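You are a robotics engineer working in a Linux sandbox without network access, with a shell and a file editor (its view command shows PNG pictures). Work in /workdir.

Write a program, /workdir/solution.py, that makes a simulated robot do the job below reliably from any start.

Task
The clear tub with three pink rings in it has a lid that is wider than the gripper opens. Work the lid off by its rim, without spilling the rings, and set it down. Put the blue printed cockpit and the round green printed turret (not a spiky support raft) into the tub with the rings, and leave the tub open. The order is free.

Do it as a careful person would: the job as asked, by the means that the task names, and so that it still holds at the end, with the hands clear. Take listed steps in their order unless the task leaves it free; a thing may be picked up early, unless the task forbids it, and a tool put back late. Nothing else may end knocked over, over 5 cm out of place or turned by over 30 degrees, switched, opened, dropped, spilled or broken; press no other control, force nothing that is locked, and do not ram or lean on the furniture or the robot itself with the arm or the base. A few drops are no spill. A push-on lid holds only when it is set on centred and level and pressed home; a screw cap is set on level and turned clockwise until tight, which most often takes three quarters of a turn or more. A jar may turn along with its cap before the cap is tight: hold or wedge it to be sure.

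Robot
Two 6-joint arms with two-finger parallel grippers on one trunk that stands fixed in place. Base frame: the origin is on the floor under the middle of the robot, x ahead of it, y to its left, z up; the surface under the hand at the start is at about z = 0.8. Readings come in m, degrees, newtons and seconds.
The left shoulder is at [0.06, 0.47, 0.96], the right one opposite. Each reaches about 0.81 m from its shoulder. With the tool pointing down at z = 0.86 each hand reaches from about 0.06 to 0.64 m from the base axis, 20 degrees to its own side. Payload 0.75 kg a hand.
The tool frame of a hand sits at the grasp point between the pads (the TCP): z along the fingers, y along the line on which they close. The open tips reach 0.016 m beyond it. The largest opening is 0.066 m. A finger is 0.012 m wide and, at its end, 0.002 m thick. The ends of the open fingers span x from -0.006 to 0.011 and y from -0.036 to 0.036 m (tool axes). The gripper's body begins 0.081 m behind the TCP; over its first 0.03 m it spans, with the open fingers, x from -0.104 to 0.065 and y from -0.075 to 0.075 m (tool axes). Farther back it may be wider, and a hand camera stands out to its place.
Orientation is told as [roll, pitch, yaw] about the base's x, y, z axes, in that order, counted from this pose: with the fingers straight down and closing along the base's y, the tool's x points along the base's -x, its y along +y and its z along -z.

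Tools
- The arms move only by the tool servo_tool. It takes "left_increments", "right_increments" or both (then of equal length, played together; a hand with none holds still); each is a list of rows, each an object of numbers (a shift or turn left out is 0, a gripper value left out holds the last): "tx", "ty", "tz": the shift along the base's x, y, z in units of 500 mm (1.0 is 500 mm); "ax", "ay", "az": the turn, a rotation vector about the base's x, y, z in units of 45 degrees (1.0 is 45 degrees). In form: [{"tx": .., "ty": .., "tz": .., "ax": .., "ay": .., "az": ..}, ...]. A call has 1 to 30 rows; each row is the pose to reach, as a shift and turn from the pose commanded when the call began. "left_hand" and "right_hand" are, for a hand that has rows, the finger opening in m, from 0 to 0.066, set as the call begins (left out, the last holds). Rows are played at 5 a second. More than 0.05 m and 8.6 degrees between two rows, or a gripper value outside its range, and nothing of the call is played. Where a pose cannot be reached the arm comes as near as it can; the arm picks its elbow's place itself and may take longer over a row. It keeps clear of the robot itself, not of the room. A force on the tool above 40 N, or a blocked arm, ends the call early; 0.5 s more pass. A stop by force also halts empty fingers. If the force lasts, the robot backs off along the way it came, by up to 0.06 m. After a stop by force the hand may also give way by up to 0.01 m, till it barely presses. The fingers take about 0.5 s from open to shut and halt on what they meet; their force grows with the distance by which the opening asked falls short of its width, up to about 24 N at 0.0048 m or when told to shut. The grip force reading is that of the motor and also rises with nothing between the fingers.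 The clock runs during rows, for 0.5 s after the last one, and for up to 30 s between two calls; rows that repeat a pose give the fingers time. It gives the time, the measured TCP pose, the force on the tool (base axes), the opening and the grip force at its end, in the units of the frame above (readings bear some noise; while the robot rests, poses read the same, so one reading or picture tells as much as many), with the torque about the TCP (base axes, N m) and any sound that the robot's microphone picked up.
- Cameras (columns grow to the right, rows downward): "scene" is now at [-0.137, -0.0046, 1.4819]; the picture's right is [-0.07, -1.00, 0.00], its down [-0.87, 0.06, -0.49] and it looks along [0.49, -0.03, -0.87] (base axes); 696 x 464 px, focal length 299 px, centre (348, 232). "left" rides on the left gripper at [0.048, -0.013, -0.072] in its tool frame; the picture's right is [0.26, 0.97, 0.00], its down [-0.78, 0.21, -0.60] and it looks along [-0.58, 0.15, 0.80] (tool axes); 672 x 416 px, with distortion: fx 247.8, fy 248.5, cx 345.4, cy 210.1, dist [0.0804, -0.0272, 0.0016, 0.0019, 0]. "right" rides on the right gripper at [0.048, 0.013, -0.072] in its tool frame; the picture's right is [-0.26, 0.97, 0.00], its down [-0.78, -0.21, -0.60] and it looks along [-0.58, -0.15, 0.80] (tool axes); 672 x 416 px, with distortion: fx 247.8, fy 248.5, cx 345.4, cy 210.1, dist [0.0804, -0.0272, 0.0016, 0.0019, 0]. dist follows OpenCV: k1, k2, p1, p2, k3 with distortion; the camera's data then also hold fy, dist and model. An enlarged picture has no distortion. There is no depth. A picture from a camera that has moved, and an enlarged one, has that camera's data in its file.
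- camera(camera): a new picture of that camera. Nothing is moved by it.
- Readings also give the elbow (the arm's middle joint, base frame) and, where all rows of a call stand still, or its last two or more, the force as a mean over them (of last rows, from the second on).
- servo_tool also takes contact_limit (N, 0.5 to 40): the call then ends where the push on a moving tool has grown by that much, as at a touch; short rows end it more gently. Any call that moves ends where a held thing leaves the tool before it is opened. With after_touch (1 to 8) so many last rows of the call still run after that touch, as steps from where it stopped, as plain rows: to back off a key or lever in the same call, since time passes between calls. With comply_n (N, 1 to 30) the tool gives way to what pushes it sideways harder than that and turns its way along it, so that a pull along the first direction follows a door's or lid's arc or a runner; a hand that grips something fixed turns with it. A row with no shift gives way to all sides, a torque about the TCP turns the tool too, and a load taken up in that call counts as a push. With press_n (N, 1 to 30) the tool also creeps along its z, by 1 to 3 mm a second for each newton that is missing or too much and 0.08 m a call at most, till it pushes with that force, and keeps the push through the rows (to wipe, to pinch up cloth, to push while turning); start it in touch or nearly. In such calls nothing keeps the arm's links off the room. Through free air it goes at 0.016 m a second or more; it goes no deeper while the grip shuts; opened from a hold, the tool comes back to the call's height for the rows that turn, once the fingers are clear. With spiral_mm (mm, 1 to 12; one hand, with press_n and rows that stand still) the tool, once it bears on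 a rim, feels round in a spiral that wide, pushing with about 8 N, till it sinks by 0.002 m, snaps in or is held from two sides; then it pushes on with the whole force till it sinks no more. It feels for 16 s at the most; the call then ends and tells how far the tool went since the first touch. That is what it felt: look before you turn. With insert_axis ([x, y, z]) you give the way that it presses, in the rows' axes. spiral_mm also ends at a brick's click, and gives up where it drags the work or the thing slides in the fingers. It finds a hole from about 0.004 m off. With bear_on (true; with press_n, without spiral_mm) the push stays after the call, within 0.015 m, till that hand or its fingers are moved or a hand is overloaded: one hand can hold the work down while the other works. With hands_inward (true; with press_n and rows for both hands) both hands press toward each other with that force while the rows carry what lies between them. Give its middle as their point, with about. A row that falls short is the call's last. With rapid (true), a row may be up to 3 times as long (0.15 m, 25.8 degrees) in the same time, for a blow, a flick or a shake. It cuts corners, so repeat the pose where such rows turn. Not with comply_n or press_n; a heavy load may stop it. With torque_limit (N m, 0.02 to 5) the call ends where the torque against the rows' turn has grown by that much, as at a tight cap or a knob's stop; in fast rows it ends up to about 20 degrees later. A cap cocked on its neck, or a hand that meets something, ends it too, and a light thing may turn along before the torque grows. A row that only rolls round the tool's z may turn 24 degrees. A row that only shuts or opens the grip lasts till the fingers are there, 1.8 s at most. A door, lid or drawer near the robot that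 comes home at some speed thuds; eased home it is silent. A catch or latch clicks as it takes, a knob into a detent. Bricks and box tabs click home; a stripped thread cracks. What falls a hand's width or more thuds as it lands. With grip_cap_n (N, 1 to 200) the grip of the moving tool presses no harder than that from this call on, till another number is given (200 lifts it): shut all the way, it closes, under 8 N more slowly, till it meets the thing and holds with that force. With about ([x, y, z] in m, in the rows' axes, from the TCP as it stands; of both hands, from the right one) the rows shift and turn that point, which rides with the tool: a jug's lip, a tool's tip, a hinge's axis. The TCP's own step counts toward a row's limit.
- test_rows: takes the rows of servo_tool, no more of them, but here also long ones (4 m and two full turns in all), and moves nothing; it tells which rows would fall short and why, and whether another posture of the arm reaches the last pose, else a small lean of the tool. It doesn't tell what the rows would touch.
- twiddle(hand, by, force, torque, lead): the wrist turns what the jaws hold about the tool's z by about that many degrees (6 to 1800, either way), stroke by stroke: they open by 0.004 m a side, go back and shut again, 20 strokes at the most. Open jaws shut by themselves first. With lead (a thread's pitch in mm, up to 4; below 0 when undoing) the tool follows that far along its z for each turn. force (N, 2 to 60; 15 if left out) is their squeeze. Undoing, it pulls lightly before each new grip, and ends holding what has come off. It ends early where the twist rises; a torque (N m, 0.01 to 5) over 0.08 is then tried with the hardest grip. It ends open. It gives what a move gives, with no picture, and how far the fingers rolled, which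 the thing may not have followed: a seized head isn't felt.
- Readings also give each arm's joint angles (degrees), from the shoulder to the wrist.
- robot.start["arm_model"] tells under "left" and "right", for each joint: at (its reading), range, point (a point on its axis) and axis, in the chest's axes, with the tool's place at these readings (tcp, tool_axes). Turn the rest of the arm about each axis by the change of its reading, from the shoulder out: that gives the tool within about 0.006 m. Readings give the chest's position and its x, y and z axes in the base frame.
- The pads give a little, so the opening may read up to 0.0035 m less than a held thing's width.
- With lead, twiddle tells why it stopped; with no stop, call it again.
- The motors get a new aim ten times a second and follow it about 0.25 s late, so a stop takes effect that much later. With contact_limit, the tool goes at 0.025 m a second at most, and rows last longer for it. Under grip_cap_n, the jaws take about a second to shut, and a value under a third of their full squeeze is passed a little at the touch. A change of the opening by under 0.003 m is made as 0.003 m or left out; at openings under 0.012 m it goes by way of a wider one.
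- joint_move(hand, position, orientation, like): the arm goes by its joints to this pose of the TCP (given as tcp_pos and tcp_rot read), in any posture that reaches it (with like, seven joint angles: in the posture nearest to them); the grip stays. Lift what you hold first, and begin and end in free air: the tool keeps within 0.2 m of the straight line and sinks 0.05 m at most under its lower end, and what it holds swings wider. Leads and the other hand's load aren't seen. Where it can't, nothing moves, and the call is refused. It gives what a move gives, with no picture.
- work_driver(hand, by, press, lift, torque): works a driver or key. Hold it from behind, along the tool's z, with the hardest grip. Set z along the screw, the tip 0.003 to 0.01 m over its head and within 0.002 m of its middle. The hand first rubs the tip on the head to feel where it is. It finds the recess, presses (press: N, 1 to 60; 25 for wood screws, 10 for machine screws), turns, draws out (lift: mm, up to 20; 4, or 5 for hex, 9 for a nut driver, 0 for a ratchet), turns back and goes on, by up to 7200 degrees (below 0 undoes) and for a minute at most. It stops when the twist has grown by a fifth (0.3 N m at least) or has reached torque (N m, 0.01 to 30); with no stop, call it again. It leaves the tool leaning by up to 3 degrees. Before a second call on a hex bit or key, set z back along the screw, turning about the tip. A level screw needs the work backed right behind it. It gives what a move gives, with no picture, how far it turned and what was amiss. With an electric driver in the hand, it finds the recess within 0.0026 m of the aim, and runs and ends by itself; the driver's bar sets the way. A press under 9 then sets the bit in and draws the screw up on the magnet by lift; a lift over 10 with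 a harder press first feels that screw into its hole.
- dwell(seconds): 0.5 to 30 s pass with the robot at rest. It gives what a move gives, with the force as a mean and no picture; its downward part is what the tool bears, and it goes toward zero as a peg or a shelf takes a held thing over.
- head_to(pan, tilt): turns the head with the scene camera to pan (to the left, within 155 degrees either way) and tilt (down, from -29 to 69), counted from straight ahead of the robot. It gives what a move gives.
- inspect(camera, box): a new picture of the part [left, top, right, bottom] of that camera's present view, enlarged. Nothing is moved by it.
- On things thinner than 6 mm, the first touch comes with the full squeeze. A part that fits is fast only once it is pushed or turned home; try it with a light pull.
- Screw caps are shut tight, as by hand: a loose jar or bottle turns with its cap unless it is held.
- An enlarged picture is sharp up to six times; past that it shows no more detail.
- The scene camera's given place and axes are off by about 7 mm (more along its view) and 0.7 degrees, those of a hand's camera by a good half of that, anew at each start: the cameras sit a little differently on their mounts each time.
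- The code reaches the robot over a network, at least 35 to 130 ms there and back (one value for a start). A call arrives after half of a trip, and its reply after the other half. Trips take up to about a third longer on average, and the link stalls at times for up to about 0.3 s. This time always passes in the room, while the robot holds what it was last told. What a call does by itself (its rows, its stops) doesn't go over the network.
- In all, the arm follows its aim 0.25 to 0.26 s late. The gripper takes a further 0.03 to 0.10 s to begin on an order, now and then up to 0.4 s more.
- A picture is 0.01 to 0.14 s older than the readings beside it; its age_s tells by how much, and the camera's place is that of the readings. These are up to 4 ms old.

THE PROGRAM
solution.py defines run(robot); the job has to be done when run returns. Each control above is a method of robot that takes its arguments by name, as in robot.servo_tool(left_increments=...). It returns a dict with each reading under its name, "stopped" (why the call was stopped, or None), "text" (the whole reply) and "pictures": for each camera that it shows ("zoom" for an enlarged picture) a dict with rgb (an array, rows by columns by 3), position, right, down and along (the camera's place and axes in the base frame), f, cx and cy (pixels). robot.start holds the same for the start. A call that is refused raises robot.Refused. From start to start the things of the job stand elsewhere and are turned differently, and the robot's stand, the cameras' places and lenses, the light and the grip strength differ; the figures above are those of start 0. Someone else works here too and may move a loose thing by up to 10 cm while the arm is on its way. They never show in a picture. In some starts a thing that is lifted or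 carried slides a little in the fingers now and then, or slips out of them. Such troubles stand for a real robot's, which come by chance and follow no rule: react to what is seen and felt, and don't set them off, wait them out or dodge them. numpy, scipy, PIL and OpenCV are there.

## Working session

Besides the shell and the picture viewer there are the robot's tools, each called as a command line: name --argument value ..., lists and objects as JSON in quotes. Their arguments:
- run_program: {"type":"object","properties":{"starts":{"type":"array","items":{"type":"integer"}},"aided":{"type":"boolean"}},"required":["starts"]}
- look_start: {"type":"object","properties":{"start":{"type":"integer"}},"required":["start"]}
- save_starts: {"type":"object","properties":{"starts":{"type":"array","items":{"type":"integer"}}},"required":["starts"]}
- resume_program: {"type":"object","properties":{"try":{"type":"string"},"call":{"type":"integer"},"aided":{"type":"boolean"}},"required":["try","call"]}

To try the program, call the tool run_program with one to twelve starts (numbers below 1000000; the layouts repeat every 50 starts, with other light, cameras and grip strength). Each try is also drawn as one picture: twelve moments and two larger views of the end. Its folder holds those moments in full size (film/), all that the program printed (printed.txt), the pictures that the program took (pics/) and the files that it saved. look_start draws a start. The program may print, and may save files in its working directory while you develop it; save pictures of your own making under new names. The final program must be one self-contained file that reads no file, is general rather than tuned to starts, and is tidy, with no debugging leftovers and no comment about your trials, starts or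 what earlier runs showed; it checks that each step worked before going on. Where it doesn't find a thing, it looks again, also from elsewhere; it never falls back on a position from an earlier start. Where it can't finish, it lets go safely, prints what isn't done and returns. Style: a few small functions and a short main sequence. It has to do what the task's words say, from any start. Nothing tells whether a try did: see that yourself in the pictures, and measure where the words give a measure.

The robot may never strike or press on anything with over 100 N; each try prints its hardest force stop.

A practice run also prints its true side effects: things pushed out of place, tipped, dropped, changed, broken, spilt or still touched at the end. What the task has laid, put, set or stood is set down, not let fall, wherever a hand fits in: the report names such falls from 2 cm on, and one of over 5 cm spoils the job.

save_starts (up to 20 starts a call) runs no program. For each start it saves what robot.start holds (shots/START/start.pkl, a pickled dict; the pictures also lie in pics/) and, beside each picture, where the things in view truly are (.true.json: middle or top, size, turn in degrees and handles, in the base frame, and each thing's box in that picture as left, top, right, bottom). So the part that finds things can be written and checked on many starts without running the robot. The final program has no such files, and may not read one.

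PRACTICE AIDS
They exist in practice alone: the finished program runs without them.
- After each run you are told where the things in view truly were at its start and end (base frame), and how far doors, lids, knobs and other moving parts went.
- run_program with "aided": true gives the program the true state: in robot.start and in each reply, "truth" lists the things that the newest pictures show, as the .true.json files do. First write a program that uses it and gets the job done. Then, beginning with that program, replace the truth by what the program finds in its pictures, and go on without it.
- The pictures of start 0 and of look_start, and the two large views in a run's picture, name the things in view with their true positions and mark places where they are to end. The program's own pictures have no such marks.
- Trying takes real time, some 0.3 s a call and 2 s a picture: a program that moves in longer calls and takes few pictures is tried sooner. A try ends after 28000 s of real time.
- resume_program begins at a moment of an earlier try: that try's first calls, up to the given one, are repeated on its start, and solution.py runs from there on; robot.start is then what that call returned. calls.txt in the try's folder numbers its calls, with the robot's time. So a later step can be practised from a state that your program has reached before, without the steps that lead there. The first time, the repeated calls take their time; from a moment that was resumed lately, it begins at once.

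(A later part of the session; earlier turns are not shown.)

run_program --starts '[0,1,2,3,4,5,6,7,8,10,11,13]' --aided true

```text
start 0: the program ran to its end; ended at 393 s after 378 calls; force stops 0; side effects: none; picture: runs/019_start0/film.png
truly, at the start (base frame, m): print tub middle [0.33, -0.1, 0.836], turned -90.0 degrees; printed cockpit middle [0.375, 0.044, 0.812], turned -170.0 degrees; printed turret middle [0.401, 0.211, 0.814], turned -140.0 degrees; print tub lid middle [0.33, -0.1, 0.87], turned -90.0 degrees; printed collar middle [0.293, -0.101, 0.825], turned -91.0 degrees; printed collar middle [0.293, -0.153, 0.825], turned -91.0 degrees; printed collar middle [0.294, -0.049, 0.825], turned -91.0 degrees; cockpit print middle [0.59, 0.07, 0.918], turned -90.0 degrees; turret print middle [0.59, 0.132, 0.921], turned -90.0 degrees; support raft middle [0.485, 0.205, 0.81], turned -110.0 degrees; loaded build plate middle [0.59, 0.1, 0.856], turned -90.0 degrees; support raft middle [0.485, -0.325, 0.812], turned -50.0 degrees; plastic scraper middle [0.548, -0.06, 0.803], turned -15.0 degrees; printed hull middle [0.55, -0.23, 0.815], turned -90.0 degrees; printed cockpit middle [0.57, 0.31, 0.814], turned -70.0 degrees
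truly, at the end (base frame, m): print tub middle [0.333, -0.101, 0.836], turned -90.0 degrees; printed cockpit middle [0.375, 0.046, 0.812], turned -170.0 degrees; printed turret middle [0.277, 0.064, 0.814], turned 62.0 degrees; print tub lid middle [0.331, -0.341, 0.805], turned -90.0 degrees; masking tape middle [0.49, -0.475, 0.809], turned -90.0 degrees; support raft middle [0.485, -0.325, 0.812], turned -50.0 degrees; sponge middle [0.51, -0.56, 0.816]; printed collar middle [0.295, -0.154, 0.825], turned -91.0 degrees; beaker middle [0.59, -0.4, 0.845], turned -90.0 degrees; steel parts tray middle [0.57, 0.35, 0.81], turned -88.0 degrees; printed collar middle [0.52, 0.66, 0.813], turned -50.0 degrees; printed cockpit middle [0.57, 0.31, 0.814], turned -70.0 degrees; support raft middle [0.485, 0.205, 0.81], turned -110.0 degrees; support raft middle [0.61, 0.5, 0.808], turned -25.0 degrees; printed collar middle [0.296, -0.102, 0.825], turned -91.0 degrees; stirring bar middle [0.61, -0.53, 0.805], turned -70.0 degrees
truly, parts that move: kitchen scale tare button slides from 0 (shut) to 2 (open) mm: -0 at the start, -0 to -0 on the way, -0 at the end; stirrer knob turns from 0 (shut) to 180 (open) degrees: 0 at the start, 0 to 0 on the way, 0 at the end
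Not done: the parts are not both in the tub

start 1: the program ran to its end; ended at 265 s after 228 calls; force stops 0; side effects: none; picture: runs/019_start1/film.png
truly, at the start (base frame, m): print tub middle [0.33, -0.2, 0.836], turned -90.0 degrees; printed cockpit middle [0.328, 0.091, 0.812], turned -130.0 degrees; printed turret middle [0.423, 0.075, 0.814], turned 180.0 degrees; print tub lid middle [0.33, -0.2, 0.87], turned -90.0 degrees; printed collar middle [0.293, -0.201, 0.825], turned -91.0 degrees; printed collar middle [0.294, -0.149, 0.825], turned -91.0 degrees; printed collar middle [0.293, -0.253, 0.825], turned -91.0 degrees; support raft middle [0.485, 0.105, 0.81], turned -110.0 degrees; turret print middle [0.59, 0.032, 0.921], turned -90.0 degrees; cockpit print middle [0.59, -0.03, 0.918], turned -90.0 degrees; loaded build plate middle [0.59, 0.0, 0.856], turned -90.0 degrees; printed cockpit middle [0.57, 0.21, 0.814], turned -70.0 degrees; plastic scraper middle [0.548, -0.159, 0.803], turned -15.0 degrees; printed hull middle [0.55, -0.33, 0.815], turned -90.0 degrees; steel parts tray middle [0.57, 0.25, 0.81], turned -88.0 degrees; support raft middle [0.485, -0.425, 0.812], turned -50.0 degrees
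truly, at the end (base frame, m): print tub middle [0.333, -0.199, 0.836], turned -90.0 degrees; printed cockpit middle [0.363, -0.226, 0.815], turned 90.0 degrees; printed turret middle [0.423, 0.075, 0.814], turned 180.0 degrees; print tub lid middle [0.339, -0.436, 0.805], turned -90.0 degrees; printed collar middle [0.296, -0.253, 0.825], turned -91.0 degrees; support raft middle [0.485, -0.425, 0.812], turned -50.0 degrees; printed collar middle [0.296, -0.201, 0.825], turned -91.0 degrees; masking tape middle [0.49, -0.575, 0.809], turned -90.0 degrees; printed collar middle [0.52, 0.56, 0.813], turned -50.0 degrees; printed collar middle [0.297, -0.148, 0.825], turned -91.0 degrees; beaker middle [0.59, -0.5, 0.845], turned -90.0 degrees; printed hull middle [0.55, -0.33, 0.815], turned -90.0 degrees; sponge middle [0.51, -0.66, 0.816]; support raft middle [0.61, 0.4, 0.808], turned -25.0 degrees; curing chamber door middle [0.694, 0.546, 0.948], turned to 0.0 degrees (shut 0.0, open 115.0); steel parts tray middle [0.57, 0.25, 0.81], turned -88.0 degrees
truly, parts that move: curing chamber door turns from 0 (shut) to 115 (open) degrees: 0 at the start, 0 to 0 on the way, 0 at the end; kitchen scale tare button slides from 0 (shut) to 2 (open) mm: -0 at the start, -0 to -0 on the way, -0 at the end; stirrer knob turns from 0 (shut) to 180 (open) degrees: 0 at the start, 0 to 0 on the way, 0 at the end
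Not done: the parts are not both in the tub

start 2: the program ran to its end; ended at 252 s after 238 calls; force stops 0; side effects: none; picture: runs/019_start2/film.png
truly, at the start (base frame, m): print tub middle [0.38, -0.15, 0.836], turned -90.0 degrees; printed cockpit middle [0.381, 0.054, 0.812], turned 29.0 degrees; printed turret middle [0.418, 0.213, 0.814], turned 50.0 degrees; print tub lid middle [0.38, -0.15, 0.87], turned -90.0 degrees; printed collar middle [0.344, -0.099, 0.825], turned -91.0 degrees; printed collar middle [0.343, -0.151, 0.825], turned -91.0 degrees; printed collar middle [0.343, -0.203, 0.825], turned -91.0 degrees; support raft middle [0.535, 0.155, 0.81], turned -110.0 degrees; turret print middle [0.64, 0.082, 0.921], turned -90.0 degrees; cockpit print middle [0.64, 0.02, 0.918], turned -90.0 degrees; loaded build plate middle [0.64, 0.05, 0.856], turned -90.0 degrees; plastic scraper middle [0.598, -0.109, 0.803], turned -15.0 degrees; printed hull middle [0.6, -0.28, 0.815], turned -90.0 degrees; support raft middle [0.535, -0.375, 0.812], turned -50.0 degrees
truly, at the end (base frame, m): print tub middle [0.378, -0.149, 0.836], turned -92.0 degrees; printed cockpit middle [0.408, -0.137, 0.815], turned -92.0 degrees; printed turret middle [0.405, -0.19, 0.817], turned -31.0 degrees; print tub lid middle [0.389, -0.391, 0.805], turned -92.0 degrees; printed collar middle [0.338, -0.202, 0.825], turned -93.0 degrees; support raft middle [0.535, -0.375, 0.812], turned -50.0 degrees; masking tape middle [0.54, -0.525, 0.809], turned -90.0 degrees; printed collar middle [0.341, -0.151, 0.825], turned -93.0 degrees; sponge middle [0.56, -0.61, 0.816]; printed collar middle [0.57, 0.61, 0.813], turned -50.0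 degrees; beaker middle [0.64, -0.45, 0.845], turned -90.0 degrees; printed collar middle [0.344, -0.1, 0.825], turned -93.0 degrees; printed hull middle [0.6, -0.28, 0.815], turned -90.0 degrees
truly, parts that move: kitchen scale tare button slides from 0 (shut) to 2 (open) mm: -0 at the start, -0 to -0 on the way, -0 at the end; stirrer knob turns from 0 (shut) to 180 (open) degrees: 0 at the start, 0 to 0 on the way, 0 at the end
Done: the lid is off, and the cockpit and the turret are in the tub.

start 3: the program ran to its end; ended at 93 s after 74 calls; force stops 0; side effects: print tub was pushed out of place; picture: runs/019_start3/film.png
truly, at the start (base frame, m): print tub middle [0.33, -0.1, 0.836], turned -90.0 degrees; printed cockpit middle [0.245, 0.162, 0.812], turned -73.0 degrees; printed turret middle [0.466, 0.134, 0.814], turned 128.0 degrees; print tub lid middle [0.33, -0.1, 0.87], turned -90.0 degrees; printed collar middle [0.293, -0.153, 0.825], turned -91.0 degrees; printed collar middle [0.293, -0.101, 0.825], turned -91.0 degrees; printed collar middle [0.294, -0.049, 0.825], turned -91.0 degrees; support raft middle [0.485, -0.325, 0.812], turned -50.0 degrees; printed hull middle [0.55, -0.23, 0.815], turned -90.0 degrees; plastic scraper middle [0.548, -0.059, 0.803], turned -15.0 degrees; cockpit print middle [0.59, 0.07, 0.918], turned -90.0 degrees; turret print middle [0.59, 0.132, 0.921], turned -90.0 degrees; support raft middle [0.485, 0.205, 0.81], turned -110.0 degrees; loaded build plate middle [0.59, 0.1, 0.856], turned -90.0 degrees; sanding block middle [0.654, -0.12, 0.815], turned -90.0 degrees; beaker middle [0.59, -0.4, 0.845], turned -90.0 degrees
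truly, at the end (base frame, m): print tub middle [0.312, -0.202, 0.836], turned -106.0 degrees; printed cockpit middle [0.245, 0.162, 0.812], turned -73.0 degrees; printed turret middle [0.466, 0.134, 0.814], turned 128.0 degrees; print tub lid middle [0.337, -0.361, 0.847], turned -93.0 degrees; printed collar middle [0.262, -0.243, 0.825], turned -107.0 degrees; masking tape middle [0.49, -0.475, 0.809], turned -90.0 degrees; support raft middle [0.485, -0.325, 0.812], turned -50.0 degrees; sponge middle [0.51, -0.56, 0.816]; printed collar middle [0.276, -0.193, 0.825], turned -107.0 degrees; beaker middle [0.59, -0.4, 0.845], turned -90.0 degrees; printed collar middle [0.291, -0.143, 0.825], turned -107.0 degrees; steel parts tray middle [0.57, 0.35, 0.81], turned -88.0 degrees; support raft middle [0.485, 0.205, 0.81], turned -110.0 degrees; printed cockpit middle [0.57, 0.31, 0.814], turned -70.0 degrees; printed collar middle [0.52, 0.66, 0.813], turned -50.0 degrees; stirring bar middle [0.61, -0.53, 0.805], turned -70.0 degrees
truly, parts that move: kitchen scale tare button slides from 0 (shut) to 2 (open) mm: -0 at the start, -0 to -0 on the way, -0 at the end
Not done: lost the lid

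start 4: the program ran to its end; ended at 205 s after 212 calls; force stops 4, the hardest at 56 N; side effects: none; picture: runs/019_start4/film.png
truly, at the start (base frame, m): print tub middle [0.38, -0.1, 0.836], turned -90.0 degrees; printed cockpit middle [0.345, 0.037, 0.812], turned -180.0 degrees; printed turret middle [0.491, 0.271, 0.814], turned 19.0 degrees; print tub lid middle [0.38, -0.1, 0.87], turned -90.0 degrees; printed collar middle [0.343, -0.101, 0.825], turned -91.0 degrees; printed collar middle [0.344, -0.049, 0.825], turned -91.0 degrees; printed collar middle [0.343, -0.153, 0.825], turned -91.0 degrees; support raft middle [0.535, 0.205, 0.81], turned -110.0 degrees; turret print middle [0.64, 0.132, 0.921], turned -90.0 degrees; cockpit print middle [0.64, 0.07, 0.918], turned -90.0 degrees; loaded build plate middle [0.64, 0.1, 0.856], turned -90.0 degrees; plastic scraper middle [0.598, -0.059, 0.803], turned -15.0 degrees; printed cockpit middle [0.62, 0.31, 0.814], turned -70.0 degrees; support raft middle [0.535, -0.325, 0.812], turned -50.0 degrees; printed hull middle [0.6, -0.23, 0.815], turned -90.0 degrees; steel parts tray middle [0.62, 0.35, 0.81], turned -88.0 degrees
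truly, at the end (base frame, m): print tub middle [0.405, -0.333, 0.836], turned -89.0 degrees; printed cockpit middle [0.446, -0.369, 0.887], turned 87.0 degrees; printed turret middle [0.491, 0.271, 0.814], turned 19.0 degrees; print tub lid middle [0.406, -0.33, 0.869], turned -89.0 degrees; printed collar middle [0.369, -0.386, 0.825], turned -90.0 degrees; printed collar middle [0.369, -0.333, 0.825], turned -90.0 degrees; printed collar middle [0.369, -0.281, 0.825], turned -90.0 degrees; masking tape middle [0.54, -0.475, 0.809], turned -90.0 degrees; support raft middle [0.535, -0.325, 0.812], turned -50.0 degrees; sponge middle [0.56, -0.56, 0.816]; beaker middle [0.64, -0.4, 0.845], turned -90.0 degrees; support raft middle [0.535, 0.205, 0.81], turned -110.0 degrees; printed collar middle [0.57, 0.66, 0.813], turned -50.0 degrees; steel parts tray middle [0.62, 0.35, 0.81], turned -88.0 degrees
truly, parts that move: kitchen scale tare button slides from 0 (shut) to 2 (open) mm: -0 at the start, -0 to -0 on the way, -0 at the end; stirrer knob turns from 0 (shut) to 180 (open) degrees: 0 at the start, 0 to 0 on the way, 0 at the end
Not done: the parts are not both in the tub

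start 5: the program ran to its end; ended at 232 s after 205 calls; force stops 0; side effects: none; picture: runs/019_start5/film.png
truly, at the start (base frame, m): print tub middle [0.38, -0.2, 0.836], turned -90.0 degrees; printed cockpit middle [0.365, -0.005, 0.812], turned -169.0 degrees; printed turret middle [0.397, 0.114, 0.814], turned -174.0 degrees; print tub lid middle [0.38, -0.2, 0.87], turned -90.0 degrees; printed collar middle [0.343, -0.253, 0.825], turned -91.0 degrees; printed collar middle [0.343, -0.201, 0.825], turned -91.0 degrees; printed collar middle [0.344, -0.149, 0.825], turned -91.0 degrees; support raft middle [0.535, -0.425, 0.812], turned -50.0 degrees; printed hull middle [0.6, -0.33, 0.815], turned -90.0 degrees; support raft middle [0.535, 0.105, 0.81], turned -110.0 degrees; plastic scraper middle [0.598, -0.16, 0.803], turned -15.0 degrees; turret print middle [0.64, 0.032, 0.921], turned -90.0 degrees; cockpit print middle [0.64, -0.03, 0.918], turned -90.0 degrees; loaded build plate middle [0.64, 0.0, 0.856], turned -90.0 degrees; beaker middle [0.64, -0.5, 0.845], turned -90.0 degrees; masking tape middle [0.54, -0.575, 0.809], turned -90.0 degrees
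truly, at the end (base frame, m): print tub middle [0.375, -0.198, 0.836], turned -89.0 degrees; printed cockpit middle [0.404, -0.231, 0.815], turned 89.0 degrees; printed turret middle [0.397, 0.114, 0.814], turned -174.0 degrees; print tub lid middle [0.387, -0.44, 0.805], turned -89.0 degrees; printed collar middle [0.339, -0.253, 0.825], turned -90.0 degrees; printed collar middle [0.339, -0.201, 0.825], turned -90.0 degrees; support raft middle [0.535, -0.425, 0.812], turned -50.0 degrees; masking tape middle [0.54, -0.575, 0.809], turned -90.0 degrees; printed collar middle [0.339, -0.148, 0.825], turned -90.0 degrees; printed collar middle [0.57, 0.56, 0.813], turned -50.0 degrees; printed hull middle [0.6, -0.33, 0.815], turned -90.0 degrees; beaker middle [0.64, -0.5, 0.845], turned -90.0 degrees; sponge middle [0.56, -0.66, 0.816]
truly, parts that move: kitchen scale tare button slides from 0 (shut) to 2 (open) mm: -0 at the start, -0 to -0 on the way, -0 at the end; stirrer knob turns from 0 (shut) to 180 (open) degrees: 0 at the start, 0 to 0 on the way, 0 at the end
Not done: the parts are not both in the tub

start 6: the program ran to its end; ended at 258 s after 228 calls; force stops 0; side effects: none; picture: runs/019_start6/film.png
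truly, at the start (base frame, m): print tub middle [0.43, -0.15, 0.836], turned -90.0 degrees; printed cockpit middle [0.347, 0.07, 0.812], turned 85.0 degrees; printed turret middle [0.385, 0.162, 0.814], turned 78.0 degrees; print tub lid middle [0.43, -0.15, 0.87], turned -90.0 degrees; printed collar middle [0.394, -0.099, 0.825], turned -91.0 degrees; printed collar middle [0.393, -0.151, 0.825], turned -91.0 degrees; printed collar middle [0.393, -0.203, 0.825], turned -91.0 degrees; support raft middle [0.585, 0.155, 0.81], turned -110.0 degrees; turret print middle [0.69, 0.082, 0.921], turned -90.0 degrees; cockpit print middle [0.69, 0.02, 0.918], turned -90.0 degrees
truly, at the end (base frame, m): print tub middle [0.431, -0.155, 0.836], turned -89.0 degrees; printed cockpit middle [0.465, -0.137, 0.815], turned -94.0 degrees; printed turret middle [0.458, -0.19, 0.817], turned -17.0 degrees; print tub lid middle [0.436, -0.387, 0.805], turned -90.0 degrees; printed collar middle [0.394, -0.208, 0.825], turned -90.0 degrees; printed collar middle [0.394, -0.156, 0.825], turned -90.0 degrees; support raft middle [0.585, -0.375, 0.812], turned -50.0 degrees; masking tape middle [0.59, -0.525, 0.809], turned -90.0 degrees; printed collar middle [0.395, -0.104, 0.825], turned -90.0 degrees
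truly, parts that move: kitchen scale tare button slides from 0 (shut) to 2 (open) mm: -0 at the start, -0 to -0 on the way, -0 at the end; stirrer knob turns from 0 (shut) to 180 (open) degrees: 0 at the start, 0 to 0 on the way, 0 at the end
Done: the lid is off, and the cockpit and the turret are in the tub.

start 7: the program ran to its end; ended at 256 s after 214 calls; force stops 0; side effects: none; picture: runs/019_start7/film.png
truly, at the start (base frame, m): print tub middle [0.38, -0.2, 0.836], turned -90.0 degrees; printed cockpit middle [0.274, 0.133, 0.812], turned 63.0 degrees; printed turret middle [0.471, 0.124, 0.814], turned 72.0 degrees; print tub lid middle [0.38, -0.2, 0.87], turned -90.0 degrees; printed collar middle [0.344, -0.149, 0.825], turned -91.0 degrees; printed collar middle [0.343, -0.201, 0.825], turned -91.0 degrees; printed collar middle [0.343, -0.253, 0.825], turned -91.0 degrees; support raft middle [0.535, 0.105, 0.81], turned -110.0 degrees; turret print middle [0.64, 0.032, 0.921], turned -90.0 degrees; cockpit print middle [0.64, -0.03, 0.918], turned -90.0 degrees; loaded build plate middle [0.64, 0.0, 0.856], turned -90.0 degrees
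truly, at the end (base frame, m): print tub middle [0.375, -0.207, 0.836], turned -91.0 degrees; printed cockpit middle [0.402, -0.179, 0.815], turned -98.0 degrees; printed turret middle [0.399, -0.233, 0.817], turned 13.0 degrees; print tub lid middle [0.381, -0.433, 0.805], turned -92.0 degrees; printed collar middle [0.337, -0.259, 0.825], turned -92.0 degrees; printed collar middle [0.338, -0.207, 0.825], turned -92.0 degrees; support raft middle [0.535, -0.425, 0.812], turned -50.0 degrees; printed collar middle [0.34, -0.154, 0.825], turned -91.0 degrees; masking tape middle [0.54, -0.575, 0.809], turned -90.0 degrees; printed collar middle [0.57, 0.56, 0.813], turned -50.0 degrees; printed hull middle [0.6, -0.33, 0.815], turned -90.0 degrees; beaker middle [0.64, -0.5, 0.845], turned -90.0 degrees; sponge middle [0.56, -0.66, 0.816]
truly, parts that move: kitchen scale tare button slides from 0 (shut) to 2 (open) mm: -0 at the start, -0 to -0 on the way, -0 at the end; stirrer knob turns from 0 (shut) to 180 (open) degrees: 0 at the start, 0 to 0 on the way, 0 at the end
Done: the lid is off, and the cockpit and the turret are in the tub.

start 8: the program ran to its end; ended at 268 s after 228 calls; force stops 0; side effects: none; picture: runs/019_start8/film.png
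truly, at the start (base frame, m): print tub middle [0.38, -0.2, 0.836], turned -90.0 degrees; printed cockpit middle [0.352, 0.168, 0.812], turned -38.0 degrees; printed turret middle [0.562, 0.015, 0.814], turned -23.0 degrees; print tub lid middle [0.38, -0.2, 0.87], turned -90.0 degrees; printed collar middle [0.343, -0.253, 0.825], turned -91.0 degrees; printed collar middle [0.343, -0.201, 0.825], turned -91.0 degrees; printed collar middle [0.344, -0.149, 0.825], turned -91.0 degrees; support raft middle [0.535, 0.105, 0.81], turned -110.0 degrees; printed hull middle [0.6, -0.33, 0.815], turned -90.0 degrees; support raft middle [0.535, -0.425, 0.812], turned -50.0 degrees; turret print middle [0.64, 0.032, 0.921], turned -90.0 degrees; plastic scraper middle [0.598, -0.16, 0.803], turned -15.0 degrees; cockpit print middle [0.64, -0.03, 0.918], turned -90.0 degrees; loaded build plate middle [0.64, 0.0, 0.856], turned -90.0 degrees; printed cockpit middle [0.62, 0.21, 0.814], turned -70.0 degrees; sanding block middle [0.704, -0.22, 0.815], turned -90.0 degrees
truly, at the end (base frame, m): print tub middle [0.381, -0.198, 0.836], turned -90.0 degrees; printed cockpit middle [0.4, -0.229, 0.815], turned -82.0 degrees; printed turret middle [0.562, 0.015, 0.814], turned -23.0 degrees; print tub lid middle [0.395, -0.435, 0.805], turned -91.0 degrees; printed collar middle [0.345, -0.251, 0.825], turned -90.0 degrees; printed collar middle [0.345, -0.199, 0.825], turned -91.0 degrees; support raft middle [0.535, -0.425, 0.812], turned -50.0 degrees; masking tape middle [0.54, -0.575, 0.809], turned -90.0 degrees; printed collar middle [0.345, -0.147, 0.825], turned -91.0 degrees; printed collar middle [0.57, 0.56, 0.813], turned -50.0 degrees; sponge middle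 [0.56, -0.66, 0.816]; beaker middle [0.64, -0.5, 0.845], turned -90.0 degrees; printed hull middle [0.6, -0.33, 0.815], turned -90.0 degrees
truly, parts that move: kitchen scale tare button slides from 0 (shut) to 2 (open) mm: -0 at the start, -0 to -0 on the way, -0 at the end; stirrer knob turns from 0 (shut) to 180 (open) degrees: 0 at the start, 0 to 0 on the way, 0 at the end
Not done: the parts are not both in the tub

start 10: the program ran to its end; ended at 185 s after 155 calls; force stops 0; side effects: none; picture: runs/019_start10/film.png
truly, at the start (base frame, m): print tub middle [0.43, -0.2, 0.836], turned -90.0 degrees; printed cockpit middle [0.336, 0.071, 0.812], turned -162.0 degrees; printed turret middle [0.557, -0.052, 0.814], turned -82.0 degrees; printed collar middle [0.394, -0.149, 0.825], turned -91.0 degrees; print tub lid middle [0.43, -0.2, 0.87], turned -90.0 degrees; printed collar middle [0.393, -0.201, 0.825], turned -91.0 degrees; printed collar middle [0.393, -0.253, 0.825], turned -91.0 degrees; support raft middle [0.585, 0.105, 0.81], turned -110.0 degrees; turret print middle [0.69, 0.032, 0.921], turned -90.0 degrees; cockpit print middle [0.69, -0.03, 0.918], turned -90.0 degrees; loaded build plate middle [0.69, 0.0, 0.856], turned -90.0 degrees
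truly, at the end (base frame, m): print tub middle [0.433, -0.194, 0.836], turned -90.0 degrees; printed cockpit middle [0.465, -0.168, 0.815], turned 92.0 degrees; printed turret middle [0.443, -0.226, 0.817], turned -126.0 degrees; print tub lid middle [0.426, -0.439, 0.805], turned -90.0 degrees; printed collar middle [0.396, -0.247, 0.825], turned -91.0 degrees; printed collar middle [0.397, -0.195, 0.825], turned -91.0 degrees; support raft middle [0.585, -0.425, 0.812], turned -50.0 degrees; printed collar middle [0.398, -0.143, 0.825], turned -91.0 degrees; masking tape middle [0.59, -0.575, 0.809], turned -90.0 degrees
truly, parts that move: kitchen scale tare button slides from 0 (shut) to 2 (open) mm: -0 at the start, -0 to -0 on the way, -0 at the end; stirrer knob turns from 0 (shut) to 180 (open) degrees: 0 at the start, 0 to 0 on the way, 0 at the end
Done: the lid is off, and the cockpit and the turret are in the tub.

start 11: the program ran to its end; ended at 204 s after 177 calls; force stops 0; side effects: none; picture: runs/019_start11/film.png
truly, at the start (base frame, m): print tub middle [0.33, -0.2, 0.836], turned -90.0 degrees; printed cockpit middle [0.377, 0.183, 0.812], turned -128.0 degrees; printed turret middle [0.418, -0.027, 0.814], turned 63.0 degrees; print tub lid middle [0.33, -0.2, 0.87], turned -90.0 degrees; printed collar middle [0.293, -0.253, 0.825], turned -91.0 degrees; printed collar middle [0.293, -0.201, 0.825], turned -91.0 degrees; printed collar middle [0.294, -0.149, 0.825], turned -91.0 degrees; printed hull middle [0.55, -0.33, 0.815], turned -90.0 degrees; plastic scraper middle [0.548, -0.159, 0.803], turned -15.0 degrees; support raft middle [0.485, -0.425, 0.812], turned -50.0 degrees; support raft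 middle [0.485, 0.105, 0.81], turned -110.0 degrees; cockpit print middle [0.59, -0.03, 0.918], turned -90.0 degrees; turret print middle [0.59, 0.032, 0.921], turned -90.0 degrees; sanding block middle [0.654, -0.22, 0.815], turned -90.0 degrees; loaded build plate middle [0.59, 0.0, 0.856], turned -90.0 degrees; beaker middle [0.59, -0.5, 0.845], turned -90.0 degrees
truly, at the end (base frame, m): print tub middle [0.324, -0.202, 0.836], turned -89.0 degrees; printed cockpit middle [0.347, -0.173, 0.815], turned 93.0 degrees; printed turret middle [0.345, -0.231, 0.817], turned -10.0 degrees; print tub lid middle [0.335, -0.437, 0.805], turned -89.0 degrees; printed collar middle [0.287, -0.259, 0.825], turned -91.0 degrees; support raft middle [0.485, -0.425, 0.812], turned -50.0 degrees; printed collar middle [0.287, -0.206, 0.825], turned -90.0 degrees; masking tape middle [0.49, -0.575, 0.809], turned -90.0 degrees; printed collar middle [0.52, 0.56, 0.813], turned -50.0 degrees; printed collar middle [0.287, -0.156, 0.825], turned -90.0 degrees; beaker middle [0.59, -0.5, 0.845], turned -90.0 degrees; printed hull middle [0.55, -0.33, 0.815], turned -90.0 degrees; sponge middle [0.51, -0.66, 0.816]; support raft middle [0.61, 0.4, 0.808], turned -25.0 degrees; steel parts tray middle [0.57, 0.25, 0.81], turned -88.0 degrees; curing chamber door middle [0.694, 0.546, 0.948], turned to 0.0 degrees (shut 0.0, open 115.0)
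truly, parts that move: curing chamber door turns from 0 (shut) to 115 (open) degrees: 0 at the start, 0 to 0 on the way, 0 at the end; kitchen scale tare button slides from 0 (shut) to 2 (open) mm: -0 at the start, -0 to -0 on the way, -0 at the end; stirrer knob turns from 0 (shut) to 180 (open) degrees: 0 at the start, 0 to 0 on the way, 0 at the end
Done: the lid is off, and the cockpit and the turret are in the tub.

start 13: the program ran to its end; ended at 99 s after 88 calls; force stops 0; side effects: none; picture: runs/019_start13/film.png
truly, at the start (base frame, m): print tub middle [0.43, -0.1, 0.836], turned -90.0 degrees; printed cockpit middle [0.546, 0.071, 0.812], turned 169.0 degrees; printed turret middle [0.603, 0.046, 0.814], turned 112.0 degrees; print tub lid middle [0.43, -0.1, 0.87], turned -90.0 degrees; printed collar middle [0.393, -0.153, 0.825], turned -91.0 degrees; printed collar middle [0.393, -0.101, 0.825], turned -91.0 degrees; printed collar middle [0.394, -0.049, 0.825], turned -91.0 degrees; support raft middle [0.585, -0.325, 0.812], turned -50.0 degrees; printed hull middle [0.65, -0.23, 0.815], turned -90.0 degrees; support raft middle [0.585, 0.205, 0.81], turned -110.0 degrees; plastic scraper middle [0.648, -0.059, 0.803], turned -15.0 degrees; cockpit print middle [0.69, 0.07, 0.918], turned -90.0 degrees; turret print middle [0.69, 0.132, 0.921], turned -90.0 degrees
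truly, at the end (base frame, m): print tub middle [0.434, -0.098, 0.836], turned -88.0 degrees; printed cockpit middle [0.546, 0.071, 0.812], turned 169.0 degrees; printed turret middle [0.603, 0.046, 0.814], turned 112.0 degrees; print tub lid middle [0.444, -0.337, 0.805], turned -87.0 degrees; masking tape middle [0.59, -0.475, 0.809], turned -90.0 degrees; printed collar middle [0.399, -0.152, 0.825], turned -89.0 degrees; support raft middle [0.585, -0.325, 0.812], turned -50.0 degrees; sponge middle [0.61, -0.56, 0.816]
truly, parts that move: kitchen scale tare button slides from 0 (shut) to 2 (open) mm: -0 at the start, -0 to -0 on the way, -0 at the end; stirrer knob turns from 0 (shut) to 180 (open) degrees: 0 at the start, 0 to 0 on the way, 0 at the end
Not done: the green turret is out of reach
```

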